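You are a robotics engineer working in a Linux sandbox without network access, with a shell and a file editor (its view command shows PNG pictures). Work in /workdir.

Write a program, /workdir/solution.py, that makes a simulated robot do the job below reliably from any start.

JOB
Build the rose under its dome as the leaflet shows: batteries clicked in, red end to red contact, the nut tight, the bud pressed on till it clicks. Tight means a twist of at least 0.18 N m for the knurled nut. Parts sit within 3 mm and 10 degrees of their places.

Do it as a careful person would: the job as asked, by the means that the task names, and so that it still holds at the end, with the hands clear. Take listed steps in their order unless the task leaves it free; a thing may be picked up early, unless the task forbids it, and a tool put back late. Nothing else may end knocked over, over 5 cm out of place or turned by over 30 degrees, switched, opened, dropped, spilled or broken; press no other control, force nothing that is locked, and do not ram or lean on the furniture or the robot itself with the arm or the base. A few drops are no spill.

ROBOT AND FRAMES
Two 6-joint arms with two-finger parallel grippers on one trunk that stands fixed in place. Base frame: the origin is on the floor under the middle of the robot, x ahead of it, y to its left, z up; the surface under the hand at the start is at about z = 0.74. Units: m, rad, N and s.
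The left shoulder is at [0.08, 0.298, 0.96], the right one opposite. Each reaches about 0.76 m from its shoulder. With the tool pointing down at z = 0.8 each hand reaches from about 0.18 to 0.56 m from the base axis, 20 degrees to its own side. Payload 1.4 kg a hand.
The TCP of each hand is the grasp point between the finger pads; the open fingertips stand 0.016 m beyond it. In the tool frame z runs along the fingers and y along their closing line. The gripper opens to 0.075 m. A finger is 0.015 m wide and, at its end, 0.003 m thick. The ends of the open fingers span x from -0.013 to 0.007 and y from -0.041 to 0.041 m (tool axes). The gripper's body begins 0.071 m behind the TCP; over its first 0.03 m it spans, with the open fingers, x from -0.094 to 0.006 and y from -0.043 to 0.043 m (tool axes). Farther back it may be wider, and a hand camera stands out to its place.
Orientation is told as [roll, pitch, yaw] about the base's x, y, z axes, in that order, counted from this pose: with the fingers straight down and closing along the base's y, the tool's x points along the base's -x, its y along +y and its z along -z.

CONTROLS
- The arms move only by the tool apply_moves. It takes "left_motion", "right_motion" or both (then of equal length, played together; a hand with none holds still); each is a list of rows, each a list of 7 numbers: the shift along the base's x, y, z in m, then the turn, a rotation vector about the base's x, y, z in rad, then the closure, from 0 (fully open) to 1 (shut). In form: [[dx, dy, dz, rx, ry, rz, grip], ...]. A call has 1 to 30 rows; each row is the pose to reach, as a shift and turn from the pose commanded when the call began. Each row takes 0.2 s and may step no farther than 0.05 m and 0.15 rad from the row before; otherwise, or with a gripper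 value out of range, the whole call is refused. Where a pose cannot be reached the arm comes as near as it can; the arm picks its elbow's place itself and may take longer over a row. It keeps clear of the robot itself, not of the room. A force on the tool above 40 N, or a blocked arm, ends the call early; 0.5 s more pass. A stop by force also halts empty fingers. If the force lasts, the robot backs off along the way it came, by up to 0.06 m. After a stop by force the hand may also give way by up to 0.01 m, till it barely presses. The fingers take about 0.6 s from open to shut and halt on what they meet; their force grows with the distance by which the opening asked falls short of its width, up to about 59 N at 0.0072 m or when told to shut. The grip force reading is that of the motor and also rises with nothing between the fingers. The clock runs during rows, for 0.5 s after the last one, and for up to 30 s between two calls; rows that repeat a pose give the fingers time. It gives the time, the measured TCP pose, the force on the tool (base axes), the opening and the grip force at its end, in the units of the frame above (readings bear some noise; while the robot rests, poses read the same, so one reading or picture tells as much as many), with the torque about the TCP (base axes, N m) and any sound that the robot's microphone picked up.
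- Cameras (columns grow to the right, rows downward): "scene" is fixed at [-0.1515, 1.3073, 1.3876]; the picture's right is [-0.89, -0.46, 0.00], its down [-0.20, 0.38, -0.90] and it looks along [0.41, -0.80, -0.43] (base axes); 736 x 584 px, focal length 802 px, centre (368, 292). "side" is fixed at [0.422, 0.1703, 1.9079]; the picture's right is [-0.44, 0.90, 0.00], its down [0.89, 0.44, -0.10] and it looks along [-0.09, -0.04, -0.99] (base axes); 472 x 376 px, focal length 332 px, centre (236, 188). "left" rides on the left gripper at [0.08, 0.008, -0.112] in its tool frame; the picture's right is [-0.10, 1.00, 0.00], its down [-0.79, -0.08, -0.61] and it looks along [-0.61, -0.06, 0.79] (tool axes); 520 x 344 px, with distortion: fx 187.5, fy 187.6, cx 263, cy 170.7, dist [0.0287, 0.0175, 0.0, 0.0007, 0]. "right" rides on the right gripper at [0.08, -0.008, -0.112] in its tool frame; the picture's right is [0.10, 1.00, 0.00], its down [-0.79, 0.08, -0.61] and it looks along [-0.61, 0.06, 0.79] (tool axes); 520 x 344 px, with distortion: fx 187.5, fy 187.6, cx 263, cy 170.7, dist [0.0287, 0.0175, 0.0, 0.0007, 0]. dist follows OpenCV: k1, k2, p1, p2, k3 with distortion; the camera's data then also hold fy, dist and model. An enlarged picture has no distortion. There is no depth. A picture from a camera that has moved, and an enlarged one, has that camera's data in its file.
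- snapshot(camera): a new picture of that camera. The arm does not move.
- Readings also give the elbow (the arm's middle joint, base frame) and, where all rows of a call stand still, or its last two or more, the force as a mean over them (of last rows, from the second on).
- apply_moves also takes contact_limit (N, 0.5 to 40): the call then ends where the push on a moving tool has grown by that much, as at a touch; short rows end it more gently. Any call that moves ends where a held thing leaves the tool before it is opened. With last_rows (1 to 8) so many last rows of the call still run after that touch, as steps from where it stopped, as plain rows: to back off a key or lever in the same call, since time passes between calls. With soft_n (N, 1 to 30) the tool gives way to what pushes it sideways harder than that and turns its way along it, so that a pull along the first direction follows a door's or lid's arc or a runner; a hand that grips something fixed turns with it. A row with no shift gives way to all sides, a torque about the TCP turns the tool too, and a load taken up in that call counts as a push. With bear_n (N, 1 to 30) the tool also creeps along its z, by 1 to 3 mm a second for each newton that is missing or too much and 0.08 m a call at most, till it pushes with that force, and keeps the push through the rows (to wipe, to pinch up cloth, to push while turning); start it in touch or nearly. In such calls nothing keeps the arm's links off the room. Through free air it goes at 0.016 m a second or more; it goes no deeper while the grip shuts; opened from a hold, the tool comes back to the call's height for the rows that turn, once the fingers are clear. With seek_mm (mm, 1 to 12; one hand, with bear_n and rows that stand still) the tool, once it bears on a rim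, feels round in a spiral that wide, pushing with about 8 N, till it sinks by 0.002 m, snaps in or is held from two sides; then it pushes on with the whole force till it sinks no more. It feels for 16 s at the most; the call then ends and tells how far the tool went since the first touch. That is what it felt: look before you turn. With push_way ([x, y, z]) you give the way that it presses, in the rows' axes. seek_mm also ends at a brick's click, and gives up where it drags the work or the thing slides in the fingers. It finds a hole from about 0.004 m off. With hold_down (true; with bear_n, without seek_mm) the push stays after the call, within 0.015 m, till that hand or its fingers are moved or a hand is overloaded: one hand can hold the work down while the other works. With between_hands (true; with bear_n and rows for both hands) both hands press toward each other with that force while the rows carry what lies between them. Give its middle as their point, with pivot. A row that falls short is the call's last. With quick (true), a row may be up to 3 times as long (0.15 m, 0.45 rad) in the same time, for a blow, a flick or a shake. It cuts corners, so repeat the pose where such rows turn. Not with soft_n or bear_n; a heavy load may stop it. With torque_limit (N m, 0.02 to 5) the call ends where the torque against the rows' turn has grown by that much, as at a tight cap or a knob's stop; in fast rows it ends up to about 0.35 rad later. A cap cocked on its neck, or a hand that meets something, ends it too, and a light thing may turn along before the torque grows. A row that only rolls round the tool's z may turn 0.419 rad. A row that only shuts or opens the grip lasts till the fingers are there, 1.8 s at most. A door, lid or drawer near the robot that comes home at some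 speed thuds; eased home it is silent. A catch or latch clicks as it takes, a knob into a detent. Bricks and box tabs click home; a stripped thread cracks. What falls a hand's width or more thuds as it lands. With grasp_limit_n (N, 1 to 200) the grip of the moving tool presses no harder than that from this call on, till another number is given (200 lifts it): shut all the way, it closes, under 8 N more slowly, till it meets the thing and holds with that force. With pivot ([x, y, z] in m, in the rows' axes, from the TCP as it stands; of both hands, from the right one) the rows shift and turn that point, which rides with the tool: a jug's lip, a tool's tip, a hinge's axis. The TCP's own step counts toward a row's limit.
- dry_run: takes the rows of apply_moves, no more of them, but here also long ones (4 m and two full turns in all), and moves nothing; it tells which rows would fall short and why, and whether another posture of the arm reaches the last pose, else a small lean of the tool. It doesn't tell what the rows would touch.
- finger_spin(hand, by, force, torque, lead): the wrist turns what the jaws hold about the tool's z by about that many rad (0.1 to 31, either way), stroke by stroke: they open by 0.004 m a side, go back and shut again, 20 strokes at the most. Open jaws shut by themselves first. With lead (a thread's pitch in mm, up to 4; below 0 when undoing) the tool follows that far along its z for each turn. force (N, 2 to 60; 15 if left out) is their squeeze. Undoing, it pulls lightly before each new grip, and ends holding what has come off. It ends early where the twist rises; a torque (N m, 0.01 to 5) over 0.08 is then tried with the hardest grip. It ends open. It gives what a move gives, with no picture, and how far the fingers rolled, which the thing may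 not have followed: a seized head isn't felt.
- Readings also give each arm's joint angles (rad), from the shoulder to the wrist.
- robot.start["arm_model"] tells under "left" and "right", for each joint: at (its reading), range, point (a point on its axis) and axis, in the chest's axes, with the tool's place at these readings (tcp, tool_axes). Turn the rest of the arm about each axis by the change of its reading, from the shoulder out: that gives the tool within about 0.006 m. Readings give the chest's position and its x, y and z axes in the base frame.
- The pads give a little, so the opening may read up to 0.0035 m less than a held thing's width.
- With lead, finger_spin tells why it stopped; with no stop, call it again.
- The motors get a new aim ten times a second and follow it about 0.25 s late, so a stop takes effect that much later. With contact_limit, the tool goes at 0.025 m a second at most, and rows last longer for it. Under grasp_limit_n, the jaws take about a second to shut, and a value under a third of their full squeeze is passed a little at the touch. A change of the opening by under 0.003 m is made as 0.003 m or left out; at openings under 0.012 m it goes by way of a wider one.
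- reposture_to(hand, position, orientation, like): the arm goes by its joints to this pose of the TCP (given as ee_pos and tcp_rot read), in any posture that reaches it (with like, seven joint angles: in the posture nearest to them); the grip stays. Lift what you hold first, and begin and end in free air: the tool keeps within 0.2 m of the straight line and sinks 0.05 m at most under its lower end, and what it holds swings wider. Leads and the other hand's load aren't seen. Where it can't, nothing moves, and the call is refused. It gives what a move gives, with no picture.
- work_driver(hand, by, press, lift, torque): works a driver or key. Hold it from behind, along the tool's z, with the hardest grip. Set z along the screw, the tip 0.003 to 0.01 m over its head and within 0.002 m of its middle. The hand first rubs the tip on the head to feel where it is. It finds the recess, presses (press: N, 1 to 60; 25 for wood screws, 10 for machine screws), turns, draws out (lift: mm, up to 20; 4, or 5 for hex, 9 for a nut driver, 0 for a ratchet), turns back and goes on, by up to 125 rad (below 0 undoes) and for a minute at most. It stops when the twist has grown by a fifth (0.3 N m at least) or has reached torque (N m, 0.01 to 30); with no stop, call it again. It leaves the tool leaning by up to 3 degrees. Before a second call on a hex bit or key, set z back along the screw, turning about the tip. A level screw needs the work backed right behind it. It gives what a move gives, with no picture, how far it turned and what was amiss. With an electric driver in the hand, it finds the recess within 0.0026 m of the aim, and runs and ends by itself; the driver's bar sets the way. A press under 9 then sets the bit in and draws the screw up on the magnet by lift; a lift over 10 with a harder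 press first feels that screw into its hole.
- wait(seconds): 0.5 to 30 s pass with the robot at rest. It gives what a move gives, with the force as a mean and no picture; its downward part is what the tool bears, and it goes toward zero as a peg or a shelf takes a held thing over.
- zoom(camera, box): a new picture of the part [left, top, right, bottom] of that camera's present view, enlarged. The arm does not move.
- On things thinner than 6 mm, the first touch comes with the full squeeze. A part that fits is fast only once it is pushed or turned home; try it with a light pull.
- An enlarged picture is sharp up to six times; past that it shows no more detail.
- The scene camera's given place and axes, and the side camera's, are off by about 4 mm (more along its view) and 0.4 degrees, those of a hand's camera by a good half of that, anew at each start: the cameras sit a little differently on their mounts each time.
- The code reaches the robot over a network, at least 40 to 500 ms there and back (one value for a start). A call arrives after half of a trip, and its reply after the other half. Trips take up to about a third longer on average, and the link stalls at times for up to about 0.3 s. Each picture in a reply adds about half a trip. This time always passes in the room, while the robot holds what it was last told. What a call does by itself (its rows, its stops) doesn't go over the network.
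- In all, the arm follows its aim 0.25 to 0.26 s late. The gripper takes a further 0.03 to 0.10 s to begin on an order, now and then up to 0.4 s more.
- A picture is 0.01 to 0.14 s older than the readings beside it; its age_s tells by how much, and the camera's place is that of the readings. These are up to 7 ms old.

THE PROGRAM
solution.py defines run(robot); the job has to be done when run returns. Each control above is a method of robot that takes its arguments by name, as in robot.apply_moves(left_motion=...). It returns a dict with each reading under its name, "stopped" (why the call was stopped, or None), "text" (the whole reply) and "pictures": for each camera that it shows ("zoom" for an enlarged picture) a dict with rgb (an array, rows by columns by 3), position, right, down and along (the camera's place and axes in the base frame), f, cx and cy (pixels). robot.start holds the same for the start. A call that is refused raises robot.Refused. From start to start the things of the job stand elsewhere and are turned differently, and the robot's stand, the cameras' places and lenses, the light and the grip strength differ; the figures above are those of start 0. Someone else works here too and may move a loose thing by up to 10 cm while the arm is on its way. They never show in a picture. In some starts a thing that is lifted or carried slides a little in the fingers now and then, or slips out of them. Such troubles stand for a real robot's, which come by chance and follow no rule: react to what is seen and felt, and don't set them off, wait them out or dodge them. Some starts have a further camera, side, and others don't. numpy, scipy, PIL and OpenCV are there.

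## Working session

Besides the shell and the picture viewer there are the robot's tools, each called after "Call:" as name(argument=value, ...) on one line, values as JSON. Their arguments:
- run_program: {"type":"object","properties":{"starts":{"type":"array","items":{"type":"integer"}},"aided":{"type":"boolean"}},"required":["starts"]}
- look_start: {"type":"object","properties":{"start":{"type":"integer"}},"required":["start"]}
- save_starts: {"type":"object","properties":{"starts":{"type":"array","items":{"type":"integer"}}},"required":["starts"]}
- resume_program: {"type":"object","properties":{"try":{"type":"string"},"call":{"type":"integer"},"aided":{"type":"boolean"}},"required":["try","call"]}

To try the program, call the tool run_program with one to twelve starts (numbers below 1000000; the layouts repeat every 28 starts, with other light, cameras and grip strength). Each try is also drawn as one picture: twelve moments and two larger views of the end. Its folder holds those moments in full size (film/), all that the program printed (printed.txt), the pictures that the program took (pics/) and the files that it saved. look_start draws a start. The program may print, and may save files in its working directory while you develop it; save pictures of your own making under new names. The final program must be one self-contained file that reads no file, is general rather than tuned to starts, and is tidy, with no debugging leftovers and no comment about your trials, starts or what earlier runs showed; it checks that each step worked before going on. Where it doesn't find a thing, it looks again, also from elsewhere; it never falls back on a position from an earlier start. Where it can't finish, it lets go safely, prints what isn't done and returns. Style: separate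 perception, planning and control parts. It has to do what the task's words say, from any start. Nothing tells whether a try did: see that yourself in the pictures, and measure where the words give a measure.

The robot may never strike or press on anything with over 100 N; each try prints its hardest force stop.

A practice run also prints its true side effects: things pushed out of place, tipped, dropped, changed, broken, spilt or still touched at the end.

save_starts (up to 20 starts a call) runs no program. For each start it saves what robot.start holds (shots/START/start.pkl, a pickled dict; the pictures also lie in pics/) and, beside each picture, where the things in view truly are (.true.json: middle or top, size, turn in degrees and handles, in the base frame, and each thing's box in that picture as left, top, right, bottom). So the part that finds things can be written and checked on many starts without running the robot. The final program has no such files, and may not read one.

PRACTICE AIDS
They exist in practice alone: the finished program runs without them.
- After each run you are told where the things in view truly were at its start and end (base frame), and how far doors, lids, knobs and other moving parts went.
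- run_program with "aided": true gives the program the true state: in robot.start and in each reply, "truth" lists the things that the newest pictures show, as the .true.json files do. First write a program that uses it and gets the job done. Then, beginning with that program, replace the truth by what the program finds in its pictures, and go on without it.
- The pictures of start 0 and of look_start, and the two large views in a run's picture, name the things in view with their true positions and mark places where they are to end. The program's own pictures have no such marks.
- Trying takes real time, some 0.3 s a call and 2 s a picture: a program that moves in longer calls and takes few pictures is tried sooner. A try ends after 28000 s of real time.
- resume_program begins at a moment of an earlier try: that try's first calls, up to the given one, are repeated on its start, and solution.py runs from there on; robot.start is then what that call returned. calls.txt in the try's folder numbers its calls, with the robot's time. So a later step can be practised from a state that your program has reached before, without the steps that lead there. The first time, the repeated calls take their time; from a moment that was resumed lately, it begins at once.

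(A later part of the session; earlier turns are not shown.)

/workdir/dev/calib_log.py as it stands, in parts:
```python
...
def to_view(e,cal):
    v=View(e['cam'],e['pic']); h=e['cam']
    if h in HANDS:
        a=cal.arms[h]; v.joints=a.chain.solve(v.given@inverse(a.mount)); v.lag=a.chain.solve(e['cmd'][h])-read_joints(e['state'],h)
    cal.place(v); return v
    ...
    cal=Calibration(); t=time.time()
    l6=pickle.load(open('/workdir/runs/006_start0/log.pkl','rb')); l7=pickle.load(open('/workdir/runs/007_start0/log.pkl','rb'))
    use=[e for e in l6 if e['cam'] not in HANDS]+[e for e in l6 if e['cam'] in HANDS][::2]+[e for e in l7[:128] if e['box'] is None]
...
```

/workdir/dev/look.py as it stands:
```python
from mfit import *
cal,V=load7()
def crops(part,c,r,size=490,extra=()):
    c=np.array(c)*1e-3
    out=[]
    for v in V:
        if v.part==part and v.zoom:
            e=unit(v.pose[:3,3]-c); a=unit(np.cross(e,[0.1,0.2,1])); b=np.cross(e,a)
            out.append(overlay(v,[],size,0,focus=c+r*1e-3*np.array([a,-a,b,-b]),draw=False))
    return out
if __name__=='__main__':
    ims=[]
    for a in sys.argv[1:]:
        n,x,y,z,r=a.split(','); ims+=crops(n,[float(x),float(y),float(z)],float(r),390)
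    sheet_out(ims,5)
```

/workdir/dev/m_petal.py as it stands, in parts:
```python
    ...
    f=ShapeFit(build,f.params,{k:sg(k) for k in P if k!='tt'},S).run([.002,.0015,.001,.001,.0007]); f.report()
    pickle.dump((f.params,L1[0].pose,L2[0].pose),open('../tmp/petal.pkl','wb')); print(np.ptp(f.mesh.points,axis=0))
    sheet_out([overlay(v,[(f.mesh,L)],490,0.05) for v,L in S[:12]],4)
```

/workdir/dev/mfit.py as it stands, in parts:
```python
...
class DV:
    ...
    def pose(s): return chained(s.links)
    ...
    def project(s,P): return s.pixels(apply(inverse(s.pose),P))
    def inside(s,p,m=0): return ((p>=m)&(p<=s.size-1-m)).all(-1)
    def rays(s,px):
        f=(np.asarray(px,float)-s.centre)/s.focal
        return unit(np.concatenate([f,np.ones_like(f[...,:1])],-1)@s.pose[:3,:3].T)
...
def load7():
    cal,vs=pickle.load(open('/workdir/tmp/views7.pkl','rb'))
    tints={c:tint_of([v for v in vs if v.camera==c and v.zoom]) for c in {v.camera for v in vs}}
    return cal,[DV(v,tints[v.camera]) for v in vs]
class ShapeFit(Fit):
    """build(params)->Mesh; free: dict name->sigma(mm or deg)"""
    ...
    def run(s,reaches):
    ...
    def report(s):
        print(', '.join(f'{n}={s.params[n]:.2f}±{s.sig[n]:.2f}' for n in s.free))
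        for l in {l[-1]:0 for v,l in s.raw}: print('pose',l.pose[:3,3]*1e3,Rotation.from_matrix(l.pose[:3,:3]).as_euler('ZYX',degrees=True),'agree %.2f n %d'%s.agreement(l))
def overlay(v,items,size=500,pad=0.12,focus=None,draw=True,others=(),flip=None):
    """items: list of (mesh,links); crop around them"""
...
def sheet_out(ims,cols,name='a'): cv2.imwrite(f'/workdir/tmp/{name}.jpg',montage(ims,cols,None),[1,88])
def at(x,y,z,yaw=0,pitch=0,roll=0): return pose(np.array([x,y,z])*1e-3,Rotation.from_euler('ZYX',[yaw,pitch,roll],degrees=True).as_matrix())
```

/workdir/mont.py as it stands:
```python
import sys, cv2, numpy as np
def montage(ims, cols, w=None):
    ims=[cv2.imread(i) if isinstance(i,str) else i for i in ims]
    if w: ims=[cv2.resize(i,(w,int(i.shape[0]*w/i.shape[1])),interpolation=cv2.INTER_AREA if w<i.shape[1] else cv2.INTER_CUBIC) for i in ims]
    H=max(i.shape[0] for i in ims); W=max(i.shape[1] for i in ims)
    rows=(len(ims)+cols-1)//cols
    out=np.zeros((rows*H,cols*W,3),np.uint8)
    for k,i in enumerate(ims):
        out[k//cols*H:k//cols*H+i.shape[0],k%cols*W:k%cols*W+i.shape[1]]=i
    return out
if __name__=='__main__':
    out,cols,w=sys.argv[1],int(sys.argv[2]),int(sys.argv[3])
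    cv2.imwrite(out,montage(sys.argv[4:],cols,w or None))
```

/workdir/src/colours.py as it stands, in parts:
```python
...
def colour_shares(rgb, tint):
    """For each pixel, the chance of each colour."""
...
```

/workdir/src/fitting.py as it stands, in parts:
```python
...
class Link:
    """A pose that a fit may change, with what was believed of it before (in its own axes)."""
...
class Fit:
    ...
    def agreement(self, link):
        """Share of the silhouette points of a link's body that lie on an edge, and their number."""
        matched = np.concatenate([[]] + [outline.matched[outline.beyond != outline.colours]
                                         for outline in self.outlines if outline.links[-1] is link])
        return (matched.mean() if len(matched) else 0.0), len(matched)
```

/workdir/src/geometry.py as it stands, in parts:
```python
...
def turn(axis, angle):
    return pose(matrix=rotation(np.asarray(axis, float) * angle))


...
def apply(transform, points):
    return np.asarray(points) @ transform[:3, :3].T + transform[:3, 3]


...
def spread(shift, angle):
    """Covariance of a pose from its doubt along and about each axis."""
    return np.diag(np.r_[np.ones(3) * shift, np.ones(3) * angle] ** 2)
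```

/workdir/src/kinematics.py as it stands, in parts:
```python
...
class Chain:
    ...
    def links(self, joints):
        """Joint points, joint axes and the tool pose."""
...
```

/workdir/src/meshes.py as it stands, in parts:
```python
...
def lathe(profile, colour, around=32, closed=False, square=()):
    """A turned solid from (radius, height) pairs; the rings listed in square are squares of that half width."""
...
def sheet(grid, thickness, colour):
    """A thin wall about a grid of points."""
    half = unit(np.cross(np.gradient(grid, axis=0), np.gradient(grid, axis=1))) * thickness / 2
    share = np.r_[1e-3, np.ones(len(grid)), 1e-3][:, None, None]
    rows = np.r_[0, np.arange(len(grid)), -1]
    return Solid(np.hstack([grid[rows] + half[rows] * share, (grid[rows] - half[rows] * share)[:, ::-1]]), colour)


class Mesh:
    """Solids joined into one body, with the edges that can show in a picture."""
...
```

View /workdir/tmp/a.jpg

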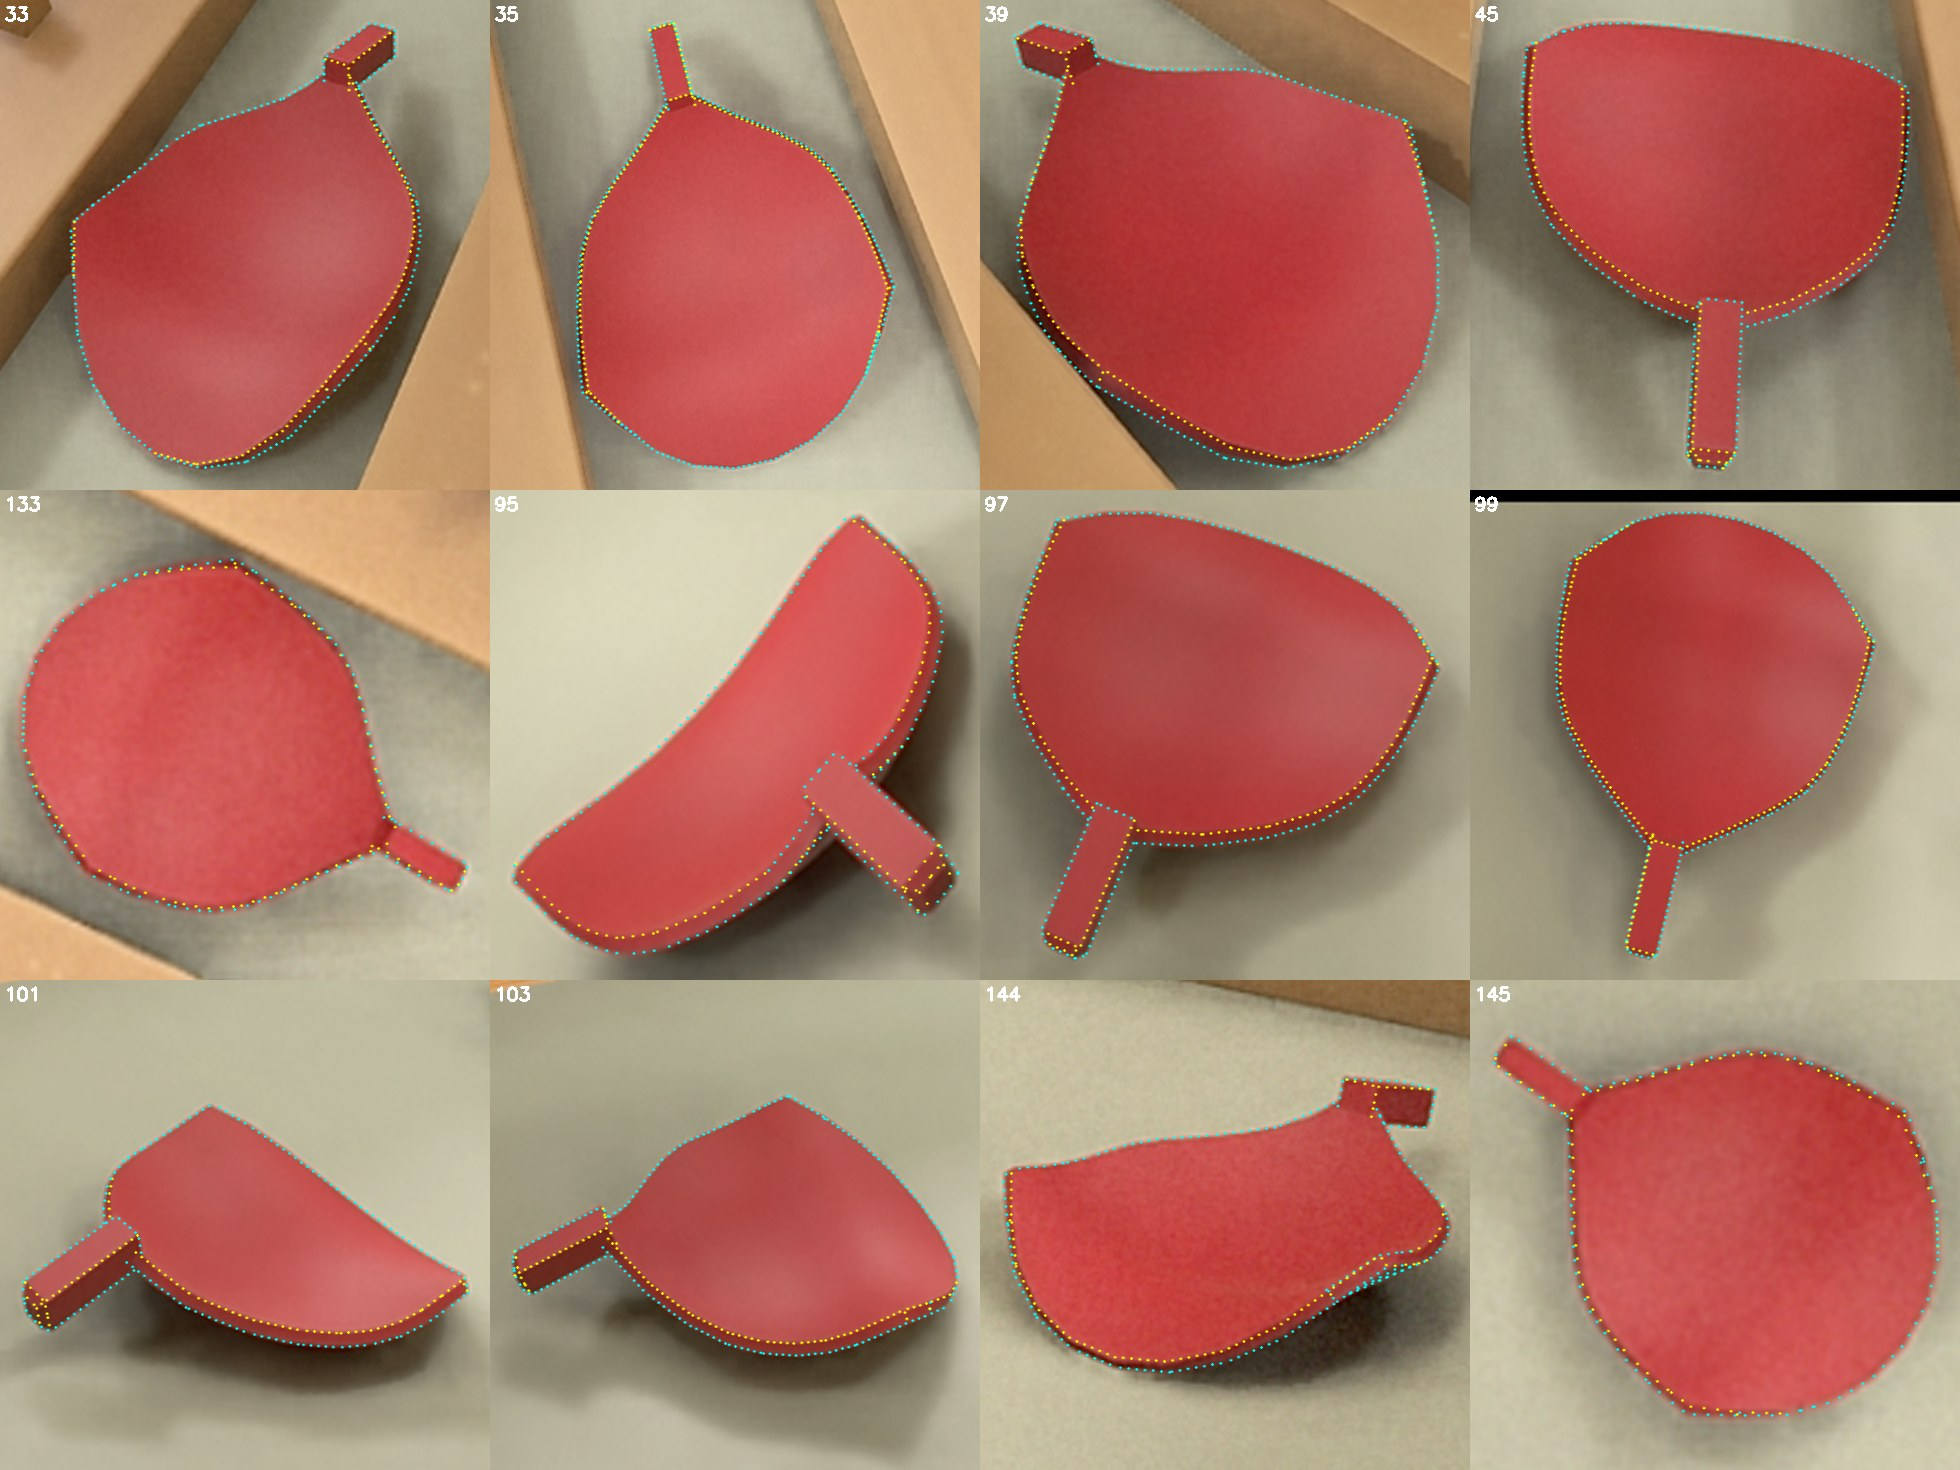

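```bash
cd /workdir/dev; export OMP_NUM_THREADS=1; cat > m_petal2.py <<'EOF'
from mfit import *
cal,V=load7()
NU,NV=10,8
P=dict(H=42,d1=0.2,d2=0,th=1.4,tb=2,tl=11.5,tt=1.5,tc=0.7,z0=0,r0=13,ra=22,pw=0.62,rb=0,rc=5,rd=0,f=0)
for i in range(NU+1): P[f'a{i}']=[8,23,33,39,41,41,41,41,41,41,41][i]
def grid(p):
    g=type('o',(),p); U=np.linspace(0,1,NU+1)[:,None]; Vv=np.linspace(-1,1,NV+1)[None]
    t=U*(1-g.d1*Vv**2-g.d2*Vv**4)
    r=g.r0+g.ra*t**g.pw+g.rb*t*(1-t)*4+g.rc*t**6+g.rd*t*(1-t)*(1-2*t)*4+g.f*Vv**2*U
    a=np.radians(np.array([p[f'a{i}'] for i in range(NU+1)])[:,None]*Vv)
    return np.stack([r*np.cos(a)-13,r*np.sin(a),g.z0+g.H*t],-1)
def build(p):
    g=type('o',(),p)
    return Mesh(sheet(grid(p),g.th,RED),lathe([(0,-g.tl),(g.tb-g.tc,-g.tl),(g.tb,g.tc-g.tl),(g.tb,g.tt),(0,g.tt)],RED,8,square=range(5)))
if __name__=='__main__':
    v1=[v for v in V if v.part=='petal' and v.zoom and v.index not in(41,43,37,132)]; v2=[v for v in V if v.part=='petal2' and v.zoom]
    _,T1,T2=pickle.load(open('../tmp/petal.pkl','rb')); L1,L2=[[Link(T@turn(Y_AXIS,-1.5*DEG),spread(0.003,0.05))] for T in (T1,T2)]
    S=[(v,L1) for v in v1]+[(v,L2) for v in v2]
    sg=lambda k:0.1 if k[0]=='d' or k=='pw' else 0.1 if k in('th','tc','tb') else 3 if k[0]=='a' else 2
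    f=ShapeFit(build,P,{k:sg(k) for k in P if k not in('tt','f')},S).run([.004,.003,.002,.002,.0015,.001,.001])
    for k in range(3): f=ShapeFit(build,f.params,{k:sg(k) for k in P if k not in('tt','f')},S).run([.001,.001,.0007,.0007])
    f.report(); print(np.ptp(f.mesh.points,axis=0),f.mesh.points.min(0)); print(grid(f.params)[:,NV//2]); print(grid(f.params)[:,0])
    for L in (L1,L2): print(np.degrees(np.arccos(L[0].pose[2,2])),apply(L[0].pose,f.mesh.points)[:,2].min(),apply(L[0].pose,f.mesh.middle))
EOF
python3 m_petal2.py; python3 look.py lring,285,583,755,36 sring,558,135,750,27 bud,575,286,741,24
```

```text
H=39.56±0.26, d1=0.23±0.01, d2=0.02±0.01, th=1.33±0.03, tb=2.00±0.02, tl=11.97±0.11, tc=0.92±0.08, z0=0.68±0.10, r0=14.86±0.12, ra=13.59±0.92, pw=0.72±0.05, rb=9.71±0.45, rc=14.28±0.97, rd=1.93±0.55, a0=10.31±0.43, a1=24.03±0.33, a2=32.27±0.27, a3=37.18±0.26, a4=39.44±0.27, a5=39.74±0.29, a6=39.87±0.30, a7=40.03±0.32, a8=39.97±0.34, a9=39.68±0.35, a10=39.47±0.39
pose [386.903 460.913 744.051] [-84.981  65.196   7.74 ] agree 0.89 n 933
pose [282.132  46.232 745.546] [88.89  65.654  9.872] agree 0.89 n 1147
[0.032 0.045 0.053] [-0.002 -0.023 -0.012]
[[ 1.859  0.     0.68 ]
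 [ 8.504  0.     4.636]
 [13.086  0.     8.593]
 [16.391  0.    12.549]
 [18.641  0.    16.506]
 [20.049  0.    20.462]
 [20.89   0.    24.419]
 [21.564  0.    28.375]
 [22.652  0.    32.332]
 [24.986  0.    36.288]
 [29.727  0.    40.245]]
[[  1.619  -2.659   0.68 ]
 [  5.325  -8.169   3.61 ]
 [  7.197 -12.752   6.54 ]
 [  8.449 -16.267   9.47 ]
 [  9.617 -18.607  12.4  ]
 [ 10.892 -19.865  15.33 ]
 [ 11.832 -20.743  18.26 ]
 [ 12.449 -21.377  21.191]
 [ 12.931 -21.739  24.121]
 [ 13.416 -21.919  27.051]
 [ 13.953 -22.195  29.981]]
65.43664811358227 0.7331987169962005 [0.387 0.442 0.737]
66.03768579597211 0.7342142156016901 [0.285 0.065 0.739]
```

View /workdir/tmp/a.jpg

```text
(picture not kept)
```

```bash
cd /workdir/dev; export OMP_NUM_THREADS=1; cat > m_ring.py <<'EOF'
from mfit import *
cal,V=load7()
NU,NV=7,8
def mk(n):
    def build(p):
        g=type('o',(),p); U=np.linspace(0,1,NU+1)[:,None]**1.3; Vv=np.linspace(-1,1,NV+1)[None]
        t=U*(1-g.d1*Vv**2)
        r=g.r0+(g.R-g.r0)*np.sin(t*np.pi/2)**g.pw+g.rb*t*(1-t)*4+g.rd*t*(1-t)*(1-2*t)*4+g.s*Vv*(g.s0+(1-g.s0)*t)
        a=np.radians(g.A)*Vv+0*U
        grid=np.stack([r*np.cos(a),r*np.sin(a),g.z0+(g.H-g.z0)*t],-1)
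        return Mesh(lathe([(g.rb0,0),(g.rf,0),(g.rf,g.hf),(g.rb0,g.hf)],RED,24,True),*[sheet(grid,g.th,RED).at(turn(UP,2*np.pi*k/n)) for k in range(n)])
    return build
if __name__=='__main__':
  ims=[]
  for part,n,c,yaw,P in (('lring',5,(286,584),100,dict(H=40,R=25.5,A=44)),('sring',3,(558,136),-157,dict(H=35,R=17.5,A=72))):
    P.update(d1=0.18,r0=7,pw=0.8,rb=0,rd=0,s=0.6,s0=0.5,z0=4,th=1.1,rb0=4.5,rf=7.3,hf=7)
    build=mk(n); vs=[v for v in V if v.part==part and v.zoom and v.index!=67]; best=None
    for k in range(4):
        for sg in (1,-1):
            for v in vs: v.links[0].pose=v.links[0].expected
            L=[Link(at(*c,734,yaw+k*90/n),spread(0.005,[0.02,0.02,0.3]))]; Q={**P,'s':0.6*sg}
            f=ShapeFit(build,Q,{},[(v,L) for v in vs]).run([.006,.004,.003,.002]); a=f.agreement(L[0])[0]
            if best is None or a>best[0]: best=(a,L,Q)
    a,L,Q=best; L[0].expected=L[0].pose; S=[(v,L) for v in vs]
    sg=lambda k:0.1 if k in('d1','pw','th') else 0.3 if k=='s0' else 4 if k=='A' else 1.5
    f=ShapeFit(build,Q,{k:sg(k) for k in P if k!='H'},S).run([.003,.002,.002,.0015,.001,.001])
    for k in range(2): f=ShapeFit(build,f.params,{k:sg(k) for k in P if k!='H'},S).run([.001,.001,.0007,.0007])
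    f.report(); print(np.ptp(f.mesh.points,axis=0)); ims+=[overlay(vs[i],[(f.mesh,L)],490,0.05) for i in ((0,2,5,7) if n==5 else (0,1,2,5))]
  # bud
  vs=[v for v in V if v.part=='bud' and v.zoom]
  P=dict(r0=7,r1=7.8,z1=7,r2=9.5,z2=15,r3=10,z3=24,r4=8,z4=30,r5=3,H=34,b0=3.4,b1=2.6,zb=1)
  def bud(p):
      g=type('o',(),p); return Mesh(lathe([(0,8),(g.b1,8),(g.b1,g.zb),(g.b0,0),(g.r0,0),(g.r1,g.z1),(g.r2,g.z2),(g.r3,g.z3),(g.r4,g.z4),(g.r5,g.H),(0,g.H)],PINK,24))
  best=None
  for yaw in (-60,-80,-100,-120):
    for x in (572,578):
      for v in vs: v.links[0].pose=v.links[0].expected
      L=[Link(at(x,284,742,yaw,88),spread(0.006,[0.3,0.3,0.001]))]; f=ShapeFit(bud,P,{},[(v,L) for v in vs]).run([.008,.006,.004,.003,.002]); a=f.agreement(L[0])[0]
      if best is None or a>best[0]: best=(a,L)
  L=best[1]; L[0].expected=L[0].pose; S=[(v,L) for v in vs]
  f=ShapeFit(bud,P,{k:2 for k in P},S).run([.004,.003,.002,.0015,.001]); f=ShapeFit(bud,f.params,{k:1 for k in P},S).run([.001,.001,.0007,.0007]); f.report()
  ims+=[overlay(v,[(f.mesh,L)],490,0.15) for v in vs[:4]]
  vs=[v for v in V if v.part=='stem' and v.zoom]
  P=dict(a=3,c=0.6,hc=0.8,zs=106,rp=2.5,rt=1.4,zc=110)
  def stem(p):
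      g=type('o',(),p); return Mesh(lathe([(0,15),(g.a,15),(g.a,g.zs-g.hc),(g.a-g.c,g.zs),(0,g.zs)],GREEN,8,square=range(5)),lathe([(0,g.zs-1),(g.rp,g.zs-1),(g.rp,g.zc),(g.rt,112),(0,112)],GREEN,16))
  L=[Link(at(439,282,737,-89),spread(0.004,0.03))]; S=[(v,L) for v in vs]
  f=ShapeFit(stem,P,{},S).run([.006,.004,.003,.002]); f=ShapeFit(stem,P,{k:1 for k in P},S).run([.002,.0015,.001,.0007,.0005,.0005]); f.report()
  ims+=[overlay(v,[(f.mesh,L)],490,0.15,focus=apply(L[0].pose,[[.006,.006,.114],[-.006,-.006,.098]])) for v in vs[:4]]
  sheet_out(ims,4)
EOF
python3 m_ring.py
```

```text
R=25.49±0.03, A=46.10±0.11, d1=0.20±0.00, r0=7.90±0.29, pw=1.06±0.07, rb=2.95±0.28, rd=2.53±0.35, s=0.97±0.04, s0=0.26±0.11, z0=3.35±0.25, th=0.97±0.03, rb0=4.45±0.08, rf=7.49±0.06, hf=8.13±0.15
pose [285.637 583.579 735.346] [99.608  0.256  0.351] agree 0.84 n 854
[0.053 0.053 0.04 ]
R=17.49±0.04, A=76.78±0.21, d1=0.20±0.00, r0=7.00±0.39, pw=0.93±0.07, rb=1.45±0.18, rd=1.20±0.26, s=1.01±0.04, s0=0.09±0.10, z0=4.02±0.30, th=0.99±0.03, rb0=4.49±0.09, rf=7.50±0.06, hf=9.10±0.27
pose [558.078 135.623 734.297] [-157.535   -0.406   -0.044] agree 0.82 n 713
[0.037 0.037 0.035]
r0=2.80±0.15, r1=7.21±0.22, z1=8.53±0.62, r2=8.51±0.05, z2=13.67±0.37, r3=8.46±0.05, z3=25.03±0.31, r4=7.53±0.24, z4=27.72±0.52, r5=3.99±0.07, H=34.04±0.20, b0=4.45±1.00, b1=7.34±0.11, zb=1.65±0.22
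pose [573.831 285.6   741.345] [ 78.348  87.486 159.426] agree 0.88 n 378
a=3.02±0.02, c=0.56±0.06, hc=0.93±0.35, zs=105.98±0.13, rp=2.48±0.05, rt=1.50±0.06, zc=110.42±0.35
pose [439.977 282.742 736.462] [-88.91   -0.144  -0.301] agree 0.92 n 569
```

View /workdir/tmp/a.jpg

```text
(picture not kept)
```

```bash
cd /workdir/dev; export OMP_NUM_THREADS=1; cat > m_bud.py <<'EOF'
from mfit import *
from look import crops,V
vs=[v for v in V if v.part=='bud' and v.zoom]
P=dict(r0=6,r1=6.8,z1=6,r2=8.5,z2=14.5,z3=26,r5=4,H=35,b0=3.3,b1=2.6,zb=0.7)
def bud(p):
    g=type('o',(),p); return Mesh(lathe([(0,7),(g.b1,7),(g.b1,g.zb),(g.b0,0),(g.r0,0),(g.r1,g.z1),(g.r2,g.z2),(g.r2,g.z3),(g.r5,g.H),(0,g.H)],PINK,24))
L=[Link(at(573.8,285.6,741.3,78.35,87.49,159.4)@pose([0,0,-.001]),spread(0.002,[0.05,0.05,0.001]))]; S=[(v,L) for v in vs]
f=ShapeFit(bud,P,{k:1 for k in P},S).run([.002,.0015,.001,.001]); f=ShapeFit(bud,f.params,{k:1 for k in P},S).run([.001,.001,.0007,.0007]); f.report()
ims=[overlay(v,[(f.mesh,L)],390,0.15) for v in vs[:5]]
ims+=crops('cover',(335,-190,740),110,390)+crops('battery',(499,-88,741),35,390)+crops('nut',(572,-112,740),35,390)+crops('dome',(504,-222,830),110,390)
sheet_out(ims,5)
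EOF
python3 m_bud.py
```

```text
r0=6.18±0.04, r1=6.89±0.14, z1=6.09±0.82, r2=8.47±0.03, z2=14.03±0.40, z3=25.70±0.16, r5=4.00±0.08, H=34.07±0.10, b0=3.41±0.06, b1=3.41±0.17, zb=0.49±0.91
pose [573.908 285.832 741.24 ] [ 74.358  87.883 155.739] agree 0.89 n 577
```

View /workdir/tmp/a.jpg

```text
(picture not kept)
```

```bash
cd /workdir/dev; export OMP_NUM_THREADS=1; cat > m_rest.py <<'EOF'
from mfit import *
cal,V=load7()
def blob(v,col,z):
    m=(colour_shares(cv2.GaussianBlur(v.rgb,(0,0),1),v.tint)[...,col]>0.5).astype(np.uint8); n,l,st,c=cv2.connectedComponentsWithStats(m); k=1+st[1:,4].argmax()
    r=v.rays(c[k]); o=v.pose[:3,3]; return (o+r*(z-o[2])/r[2])*1e3
ims=[]
def go(build,P,vs,T,cov,fixed=(),show=4,r0=(.008,.006,.004,.003),sig=2,pad=.08):
    L=[Link(T,cov)]; S=[(v,L) for v in vs]
    f=ShapeFit(build,P,{},S).run(r0); L[0].expected=L[0].pose
    f=ShapeFit(build,P,{k:sig for k in P if k not in fixed},S).run([.004,.003,.002,.0015,.001]); f=ShapeFit(build,f.params,{k:1 for k in P if k not in fixed},S).run([.001,.001,.0007]); f.report()
    ims.extend(overlay(v,[(f.mesh,L)],490,pad) for v in vs[:show]); return f
def cover(p):
    g=type('o',(),p); return Mesh(lathe([(g.b,0),(g.R,0),(g.R,g.t),(g.r1,g.t),(g.r2,g.H),(g.b,g.H)],GREEN,48,True))
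c=blob(V[147],GREEN,0.738); print(c)
go(cover,dict(b=8.6,R=56,t=4,r1=17,r2=15,H=14),[V[i] for i in(107,109,146,147,105)],at(c[0]-3,c[1]-4,734),spread(.008,[.01,.01,.001]),('H',))
def batt(p):
    g=type('o',(),p); return Mesh(lathe([(0,-25),(g.R-g.c,-25),(g.R,g.c-25),(g.R,g.zr),(g.R,g.ze-g.c),(g.R-g.c,g.ze),(g.rn,g.ze),(g.rn,g.zn),(0,g.zn)],[DARK]*3+[RED]*3+[WHITE]*2,24))
go(batt,dict(R=7,c=.4,zr=10,ze=24,rn=2.5,zn=25),[V[i] for i in(111,113,115,149)],at(499,-89,741,146,90),spread(.005,[.05,.05,.001]),sig=1)
def nut(p):
    g=type('o',(),p); return Mesh(lathe([(g.b,0),(g.R,0),(g.R,g.H-g.c),(g.R-g.c,g.H),(g.b,g.H)],BRASS,32,True))
c=blob(V[151],BRASS,0.742); print(c)
go(nut,dict(b=8,R=15,H=9,c=1),[V[i] for i in(113,157,127,151,161,117,119,121)],at(c[0],c[1],734),spread(.004,[.005,.005,.001]),sig=1)
def dome(p):
    g=type('o',(),p); a=np.linspace(0,np.pi/2,8)
    return Mesh(lathe([(g.R,0)]+[(g.R*np.cos(t),g.zc+(g.H-g.zc)*np.sin(t)) for t in a],GLASS,48),
      lathe([(0,g.k0),(g.f,g.k0),(g.f,g.k1),(g.n,g.k2),(g.n,g.k3),(g.K,g.k4),(g.K,g.k5),(g.K-g.kc,g.k6),(0,g.k6)],BRASS,24))
f=go(dome,dict(R=61,zc=130,H=182,k0=180,f=10,k1=182,n=5,k2=187,k3=190,K=12,k4=193,k5=204,kc=1.5,k6=206),[V[i] for i in(123,164,127,153,125,154)],at(504,-223,734),spread(.005,[.005,.005,.001]),show=2,sig=3)
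L=f.raw[0][1]; ims.extend(overlay(V[i],[(f.mesh,L)],490,.1,focus=apply(L[0].pose,[[.02,.02,.21],[-.02,-.02,.175]])) for i in(123,164))
sheet_out(ims,4)
EOF
python3 m_rest.py
```

```text
[ 260.424 -155.618  738.   ]
b=8.64±0.07, R=56.09±0.06, t=3.96±0.07, r1=17.00±0.10, r2=15.03±0.07
pose [ 259.675 -155.297  735.559] [ 0.001  0.342 -0.096] agree 0.83 n 1007
R=6.74±0.03, c=0.20±0.05, zr=8.77±0.12, ze=23.69±0.14, rn=2.63±0.08, zn=25.21±0.18
pose [498.272 -89.67  740.288] [-34.752  89.604 179.925] agree 0.80 n 663
[ 568.536 -101.34   742.   ]
b=8.39±0.05, R=15.51±0.04, H=9.42±0.05, c=1.03±0.03
pose [ 568.738 -101.323  733.458] [ 0.002  0.062 -0.403] agree 0.80 n 738
R=60.85±0.07, zc=120.55±0.54, H=182.37±0.42, k0=183.98±0.40, f=11.66±0.13, k1=184.26±0.41, n=3.37±0.40, k2=185.40±0.48, k3=191.05±0.55, K=9.23±0.24, k4=195.72±0.45, k5=203.99±1.00, kc=-0.67±0.26, k6=206.50±0.47
pose [ 501.889 -223.026  719.859] [ 0.     0.332 -0.071] agree 0.61 n 1295
```

View /workdir/tmp/a.jpg

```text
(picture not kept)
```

```bash
cd /workdir/dev; export OMP_NUM_THREADS=1; cat > m_dome.py <<'EOF'
from mfit import *
cal,V=load7()
def dome(p):
    g=type('o',(),p); a=np.linspace(0,np.pi/2,8)
    return Mesh(lathe([(g.R,0)]+[(g.R*np.cos(t),g.zc+(g.H-g.zc)*np.sin(t)) for t in a],GLASS,48),
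      lathe([(0,g.k0),(g.f,g.k0),(g.n,g.k2),(g.n,g.k3),(g.K,g.k4),(g.K,g.k5),(g.K-g.kc,182),(0,182)],BRASS,24))
P=dict(R=61,zc=112,H=158,k0=157.5,f=10,n=6.5,k2=162,k3=167,K=11.5,k4=170,k5=180,kc=1.5)
L=[Link(at(502,-223,734),spread(.003,[.003,.003,.001]))]; S=[(V[i],L) for i in(123,164,127,153,125,154)]
f=ShapeFit(dome,P,{k:2 for k in P},S).run([.004,.003,.002,.0015,.001]); f=ShapeFit(dome,f.params,{k:1 for k in P},S).run([.001,.001,.0007]); f.report()
ims=[overlay(V[i],[(f.mesh,L)],400,.05) for i in (123,164,153)]+[overlay(V[i],[(f.mesh,L)],400,.1,focus=apply(L[0].pose,[[.02,.02,.185],[-.02,-.02,.15]])) for i in(123,164)]
# ortho mosaic of the bench from the side camera tiles
from calib_log import to_view
l6=pickle.load(open('/workdir/runs/006_start0/log.pkl','rb'))
X,Y=np.meshgrid(np.arange(.8,.1,-.0007),np.arange(.95,-.45,-.0007),indexing='ij'); out=np.zeros(X.shape+(3,),np.uint8)
for e in l6:
    if e['cam']=='side':
        v=to_view(e,cal); px,_=v.project(np.stack([X,Y,0*X+.747],-1)); px=px.astype(np.float32); im=cv2.remap(v.rgb[:,:,::-1].copy(),px[...,0],px[...,1],cv2.INTER_LINEAR); m=v.inside(px); out[m]=im[m]
cv2.imwrite('/workdir/tmp/a.jpg',np.vstack([np.hstack(ims),out[:,:2000]]))
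EOF
python3 m_dome.py
```

```text
R=60.96±0.07, zc=112.33±0.46, H=160.04±0.32, k0=159.23±0.32, f=10.83±0.23, n=6.76±0.32, k2=162.86±0.39, k3=167.01±0.37, K=11.78±0.09, k4=169.94±0.33, k5=179.89±0.36, kc=2.54±0.73
pose [ 503.105 -223.389  734.618] [ 0.001  0.182 -0.076] agree 0.78 n 1222
```

View /workdir/tmp/a.jpg

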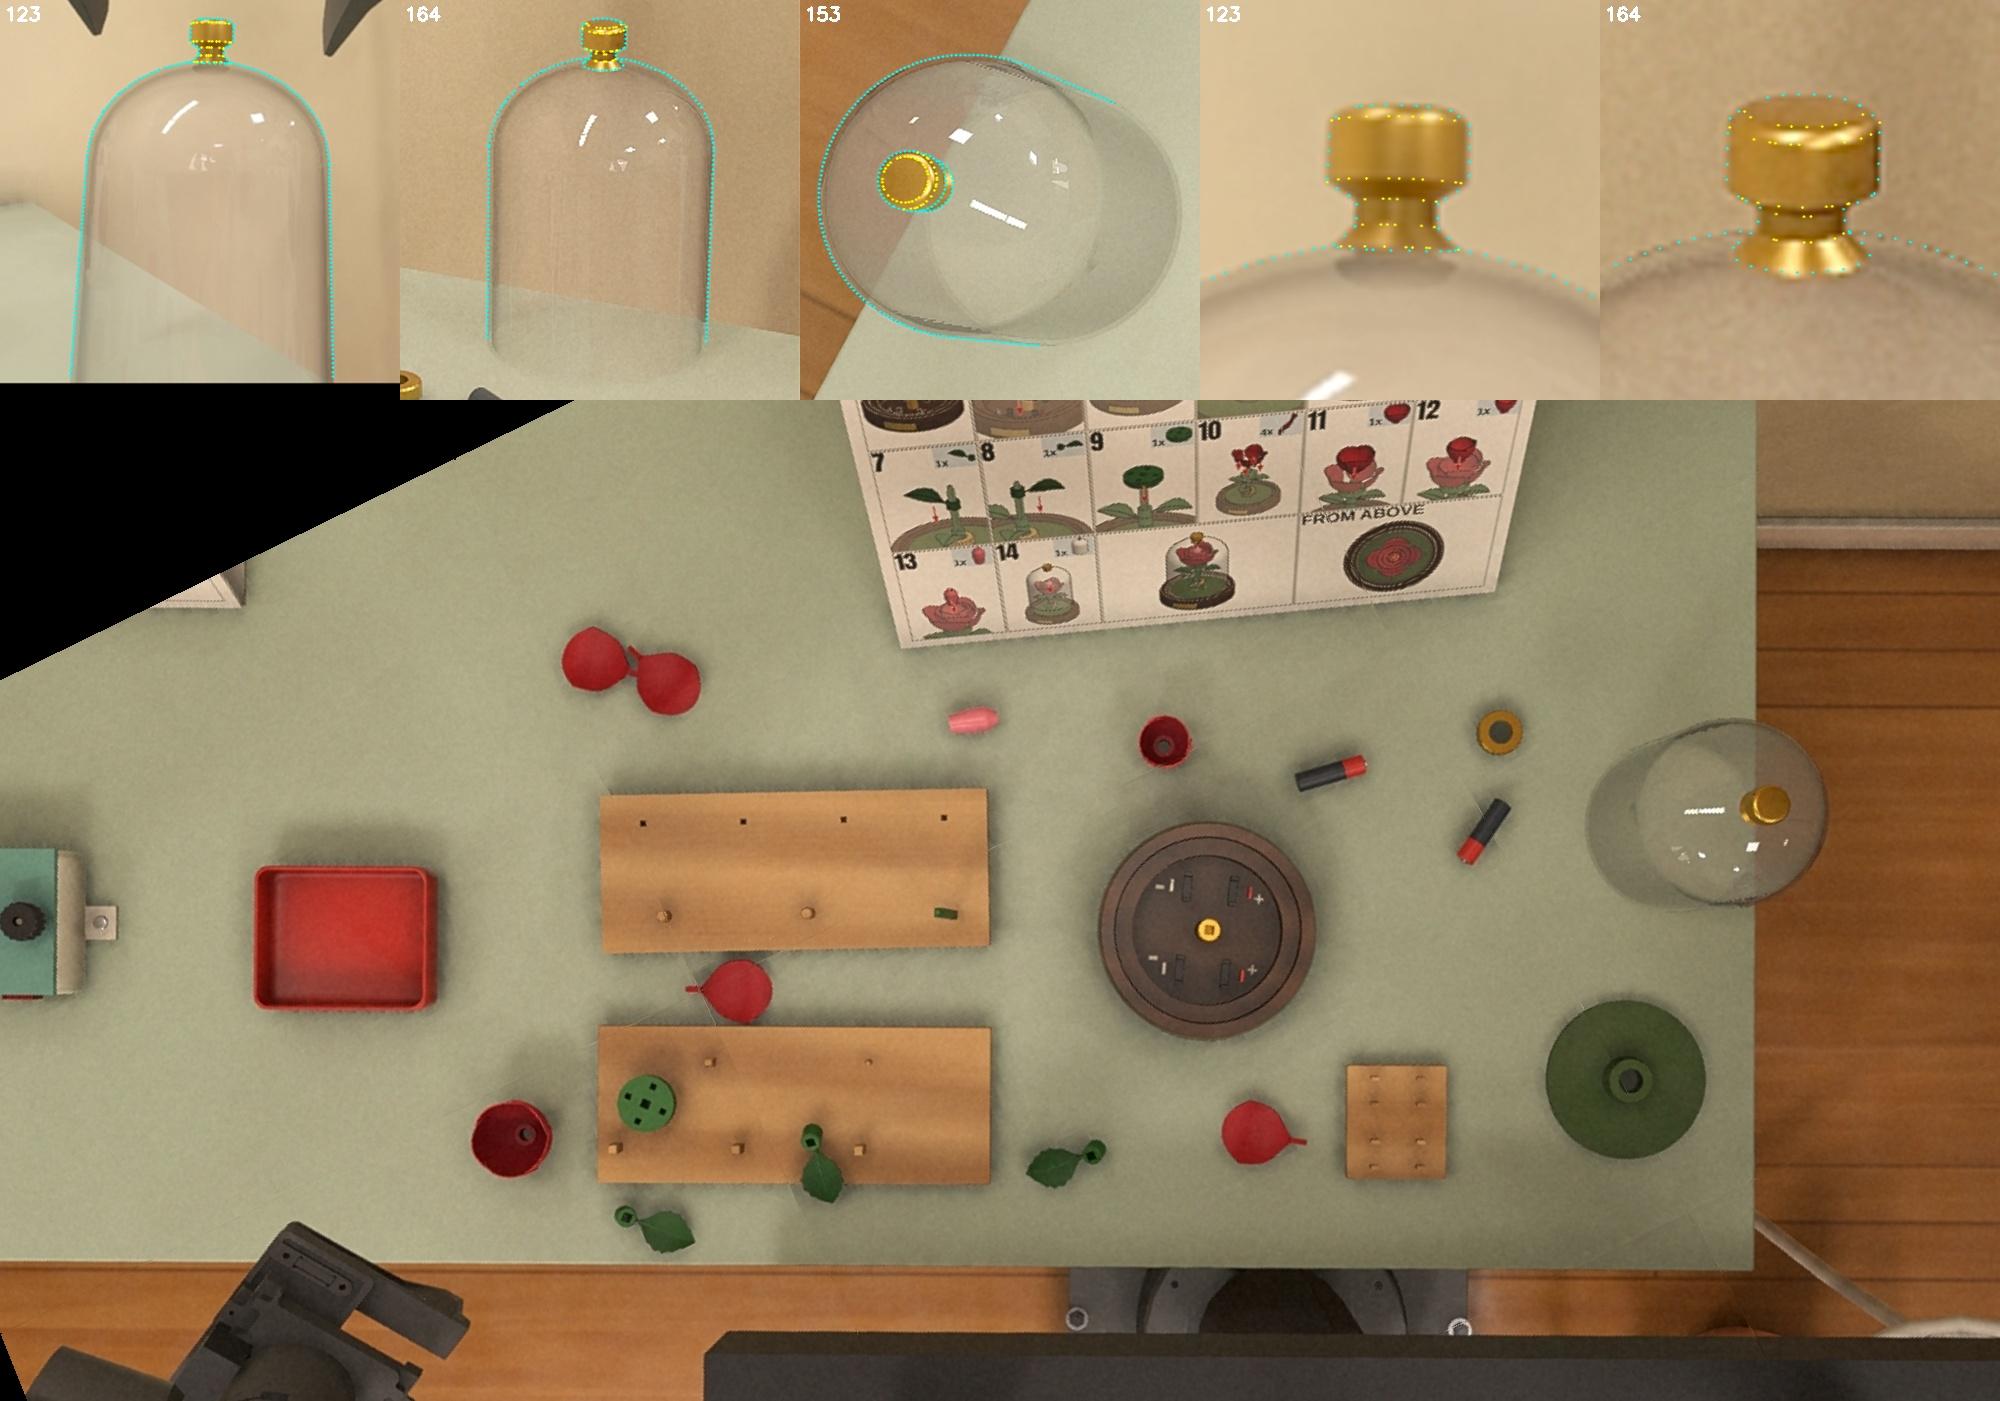

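```bash
cd /workdir
python3 - <<'EOF'
import pickle,numpy as np,sys
sys.path.insert(0,'src')
from kinematics import *
np.set_printoptions(precision=1,suppress=True,linewidth=200)
o=pickle.load(open('runs/008_start0/out.pkl','rb'))
q0=o[15]['qc']
for e in o[:33]: print(e['tag'],(e['qc']-q0)*1e3,(e['q']-q0)*1e3,(e['qc']-e['q'])*1e3,round(e['t'],1))
import json
for s in range(28):
    t=json.load(open(f'shots/{s}/pics/000_side.true.json'))['things']+json.load(open(f'shots/{s}/pics/000_scene.true.json'))['things']
    b=[x for x in t if x['name']=='dome base'][0]; c=b['centre']
    print(s,c[:2],b['yaw'],round(np.hypot(c[0]-.06,c[1]+.3),2),round(np.hypot(c[0]-.06,c[1]-.3),2),end=' | ')
EOF
```

```text
step [ 3.  3. -3.  3.  3.  3.] [  1.3 -10.7  -7.9   5.    5.2   2.3] [ 1.7 13.7  4.9 -2.  -2.2  0.7] 3.5
step [ 6.  6. -6.  6.  6.  6.] [ 2.3 -9.7 -7.9  6.   5.2  4.3] [ 3.7 15.7  1.9  0.   0.8  1.7] 4.3
step [ 9.  9. -9.  9.  9.  9.] [  6.3  -0.7 -10.9  13.    9.2   6.3] [ 2.7  9.7  1.9 -4.  -0.2  2.7] 5.2
step [ 12.  12. -12.  12.  12.  12.] [  8.3  -0.7 -10.9  12.    9.2   6.3] [ 3.7 12.7 -1.1  0.   2.8  5.7] 6.0
step [ 15.  15. -15.  15.  15.  15.] [ 13.3   1.3 -10.9  10.   14.2   9.3] [ 1.7 13.7 -4.1  5.   0.8  5.7] 6.8
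step [ 18.  18. -18.  18.  18.  18.] [ 18.3   8.3 -14.9  20.   16.2  11.3] [-0.3  9.7 -3.1 -2.   1.8  6.7] 7.7
step [ 21.  21. -21.  21.  21.  21.] [ 18.3   6.3 -14.9  19.   16.2  11.3] [ 2.7 14.7 -6.1  2.   4.8  9.7] 8.5
step [ 24.  24. -24.  24.  24.  24.] [ 20.3   6.3 -14.9  19.   17.2  18.3] [ 3.7 17.7 -9.1  5.   6.8  5.7] 9.3
step [ 21.  21. -21.  21.  21.  21.] [ 20.3   8.3 -14.9  19.   19.2  18.3] [ 0.7 12.7 -6.1  2.   1.8  2.7] 10.1
step [ 18.  18. -18.  18.  18.  18.] [ 20.3   8.3 -15.9  20.   17.2  16.3] [-2.3  9.7 -2.1 -2.   0.8  1.7] 11.0
step [ 15.  15. -15.  15.  15.  15.] [ 16.3   8.3 -14.9  12.   17.2  16.3] [-1.3  6.7 -0.1  3.  -2.2 -1.3] 11.8
step [ 12.  12. -12.  12.  12.  12.] [ 16.3  10.3 -14.9  13.   17.2  16.3] [-4.3  1.7  2.9 -1.  -5.2 -4.3] 12.6
step [ 9.  9. -9.  9.  9.  9.] [13.3  8.3 -7.9  6.  12.2 14.3] [-4.3  0.7 -1.1  3.  -3.2 -5.3] 13.4
step [ 6.  6. -6.  6.  6.  6.] [11.3  8.3 -7.9  6.  12.2 13.3] [-5.3 -2.3  1.9  0.  -6.2 -7.3] 14.3
step [ 3.  3. -3.  3.  3.  3.] [ 6.3  8.3 -3.9 -1.   9.2 11.3] [-3.3 -5.3  0.9  4.  -6.2 -8.3] 15.2
step [0. 0. 0. 0. 0. 0.] [ 6.3  8.3 -3.9  1.  10.2 11.3] [ -6.3  -8.3   3.9  -1.  -10.2 -11.3] 16.0
step [-3. -3.  3. -3. -3. -3.] [ 1.3  8.3 -1.9  1.   3.2  2.3] [ -4.3 -11.3   4.9  -4.   -6.2  -5.3] 16.8
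step [-6. -6.  6. -6. -6. -6.] [-2.7  6.3 -1.9  1.   0.2  2.3] [ -3.3 -12.3   7.9  -7.   -6.2  -8.3] 17.6
step [-9. -9.  9. -9. -9. -9.] [ -4.7   4.3   5.1 -11.   -1.8  -6.7] [ -4.3 -13.3   3.9   2.   -7.2  -2.3] 18.5
step [-12. -12.  12. -12. -12. -12.] [-7.7  4.3  8.1 -9.  -3.8 -6.7] [ -4.3 -16.3   3.9  -3.   -8.2  -5.3] 19.4
step [-9. -9.  9. -9. -9. -9.] [-7.7  4.3  8.1 -9.  -3.8 -6.7] [ -1.3 -13.3   0.9   0.   -5.2  -2.3] 20.2
step [-6. -6.  6. -6. -6. -6.] [-5.7  4.3  8.1 -8.  -3.8 -6.7] [ -0.3 -10.3  -2.1   2.   -2.2   0.7] 21.1
step [-3. -3.  3. -3. -3. -3.] [-4.7  4.3  8.1 -8.  -3.8 -6.7] [ 1.7 -7.3 -5.1  5.   0.8  3.7] 21.9
step [0. 0. 0. 0. 0. 0.] [-2.7  4.3  8.1 -8.  -3.8 -4.7] [ 2.7 -4.3 -8.1  8.   3.8  4.7] 22.7
step [ 3.  3. -3.  3.  3.  3.] [ 1.3  4.3 -0.9  5.   2.2 -2.7] [ 1.7 -1.3 -2.1 -2.   0.8  5.7] 23.5
step [ 6.  6. -6.  6.  6.  6.] [ 2.3  4.3 -3.9  5.   2.2 -0.7] [ 3.7  1.7 -2.1  1.   3.8  6.7] 24.3
step [ 9.  9. -9.  9.  9.  9.] [ 6.3  4.3 -3.9  5.   2.2  0.3] [ 2.7  4.7 -5.1  4.   6.8  8.7] 25.2
step [ 12.  12. -12.  12.  12.  12.] [11.3  4.3 -8.9 13.   5.2  6.3] [ 0.7  7.7 -3.1 -1.   6.8  5.7] 26.0
wait [ 12.  12. -12.  12.  12.  12.] [11.3  4.3 -8.9 13.   7.2  9.3] [ 0.7  7.7 -3.1 -1.   4.8  2.7] 27.6
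wait [ 12.  12. -12.  12.  12.  12.] [11.3  4.3 -8.9 13.   7.2  9.3] [ 0.7  7.7 -3.1 -1.   4.8  2.7] 29.2
wait [ 12.  12. -12.  12.  12.  12.] [11.3  4.3 -8.9 13.   7.2  9.3] [ 0.7  7.7 -3.1 -1.   4.8  2.7] 30.8
home [-0.  0. -0.  0.  0. -0.] [ 6.3  4.3 -1.9  1.   2.2  6.3] [-6.3 -4.3  1.9 -1.  -2.2 -6.3] 31.6
low [  -0.    86.2   88.4 -174.6    0.    -0. ] [   2.3   69.3   92.1 -175.     2.2    4.3] [-2.3 16.9 -3.7  0.5 -2.2 -4.3] 33.5
0 [0.435, 0.11] -95.0 0.56 0.42 | 1 [0.536, -0.24] 99.0 0.48 0.72 | 2 [0.461, -0.224] -85.0 0.41 0.66 | 3 [0.598, -0.074] 26.0 0.58 0.66 | 4 [0.439, -0.213] -1.0 0.39 0.64 | 5 [0.361, -0.223] -74.0 0.31 0.6 | 6 [0.482, -0.109] -82.0 0.46 0.59 | 7 [0.526, 0.089] 67.0 0.61 0.51 | 8 [0.475, -0.146] -87.0 0.44 0.61 | 9 [0.546, -0.33] 156.0 0.49 0.8 | 10 [0.448, -0.207] -94.0 0.4 0.64 | 11 [0.465, -0.126] 4.0 0.44 0.59 | 12 [0.518, -0.293] 9.0 0.46 0.75 | 13 [0.476, -0.084] -90.0 0.47 0.57 | 14 [0.465, -0.181] -79.0 0.42 0.63 | 15 [0.463, -0.162] -91.0 0.43 0.61 | 16 [0.495, -0.214] -93.0 0.44 0.67 | 17 [0.456, -0.109] -88.0 0.44 0.57 | 18 [0.481, -0.203] -168.0 0.43 0.66 | 19 [0.461, -0.204] -93.0 0.41 0.64 | 20 [0.476, 0.084] -95.0 0.57 0.47 | 21 [0.369, -0.202] 108.0 0.32 0.59 | 22 [0.418, -0.209] -93.0 0.37 0.62 | 23 [0.467, 0.007] -89.0 0.51 0.5 | 24 [0.469, -0.15] -81.0 0.44 0.61 | 25 [0.458, -0.109] -91.0 0.44 0.57 | 26 [0.512, -0.344] 178.0 0.45 0.79 | 27 [0.472, -0.209] 164.0 0.42 0.65 | 
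```

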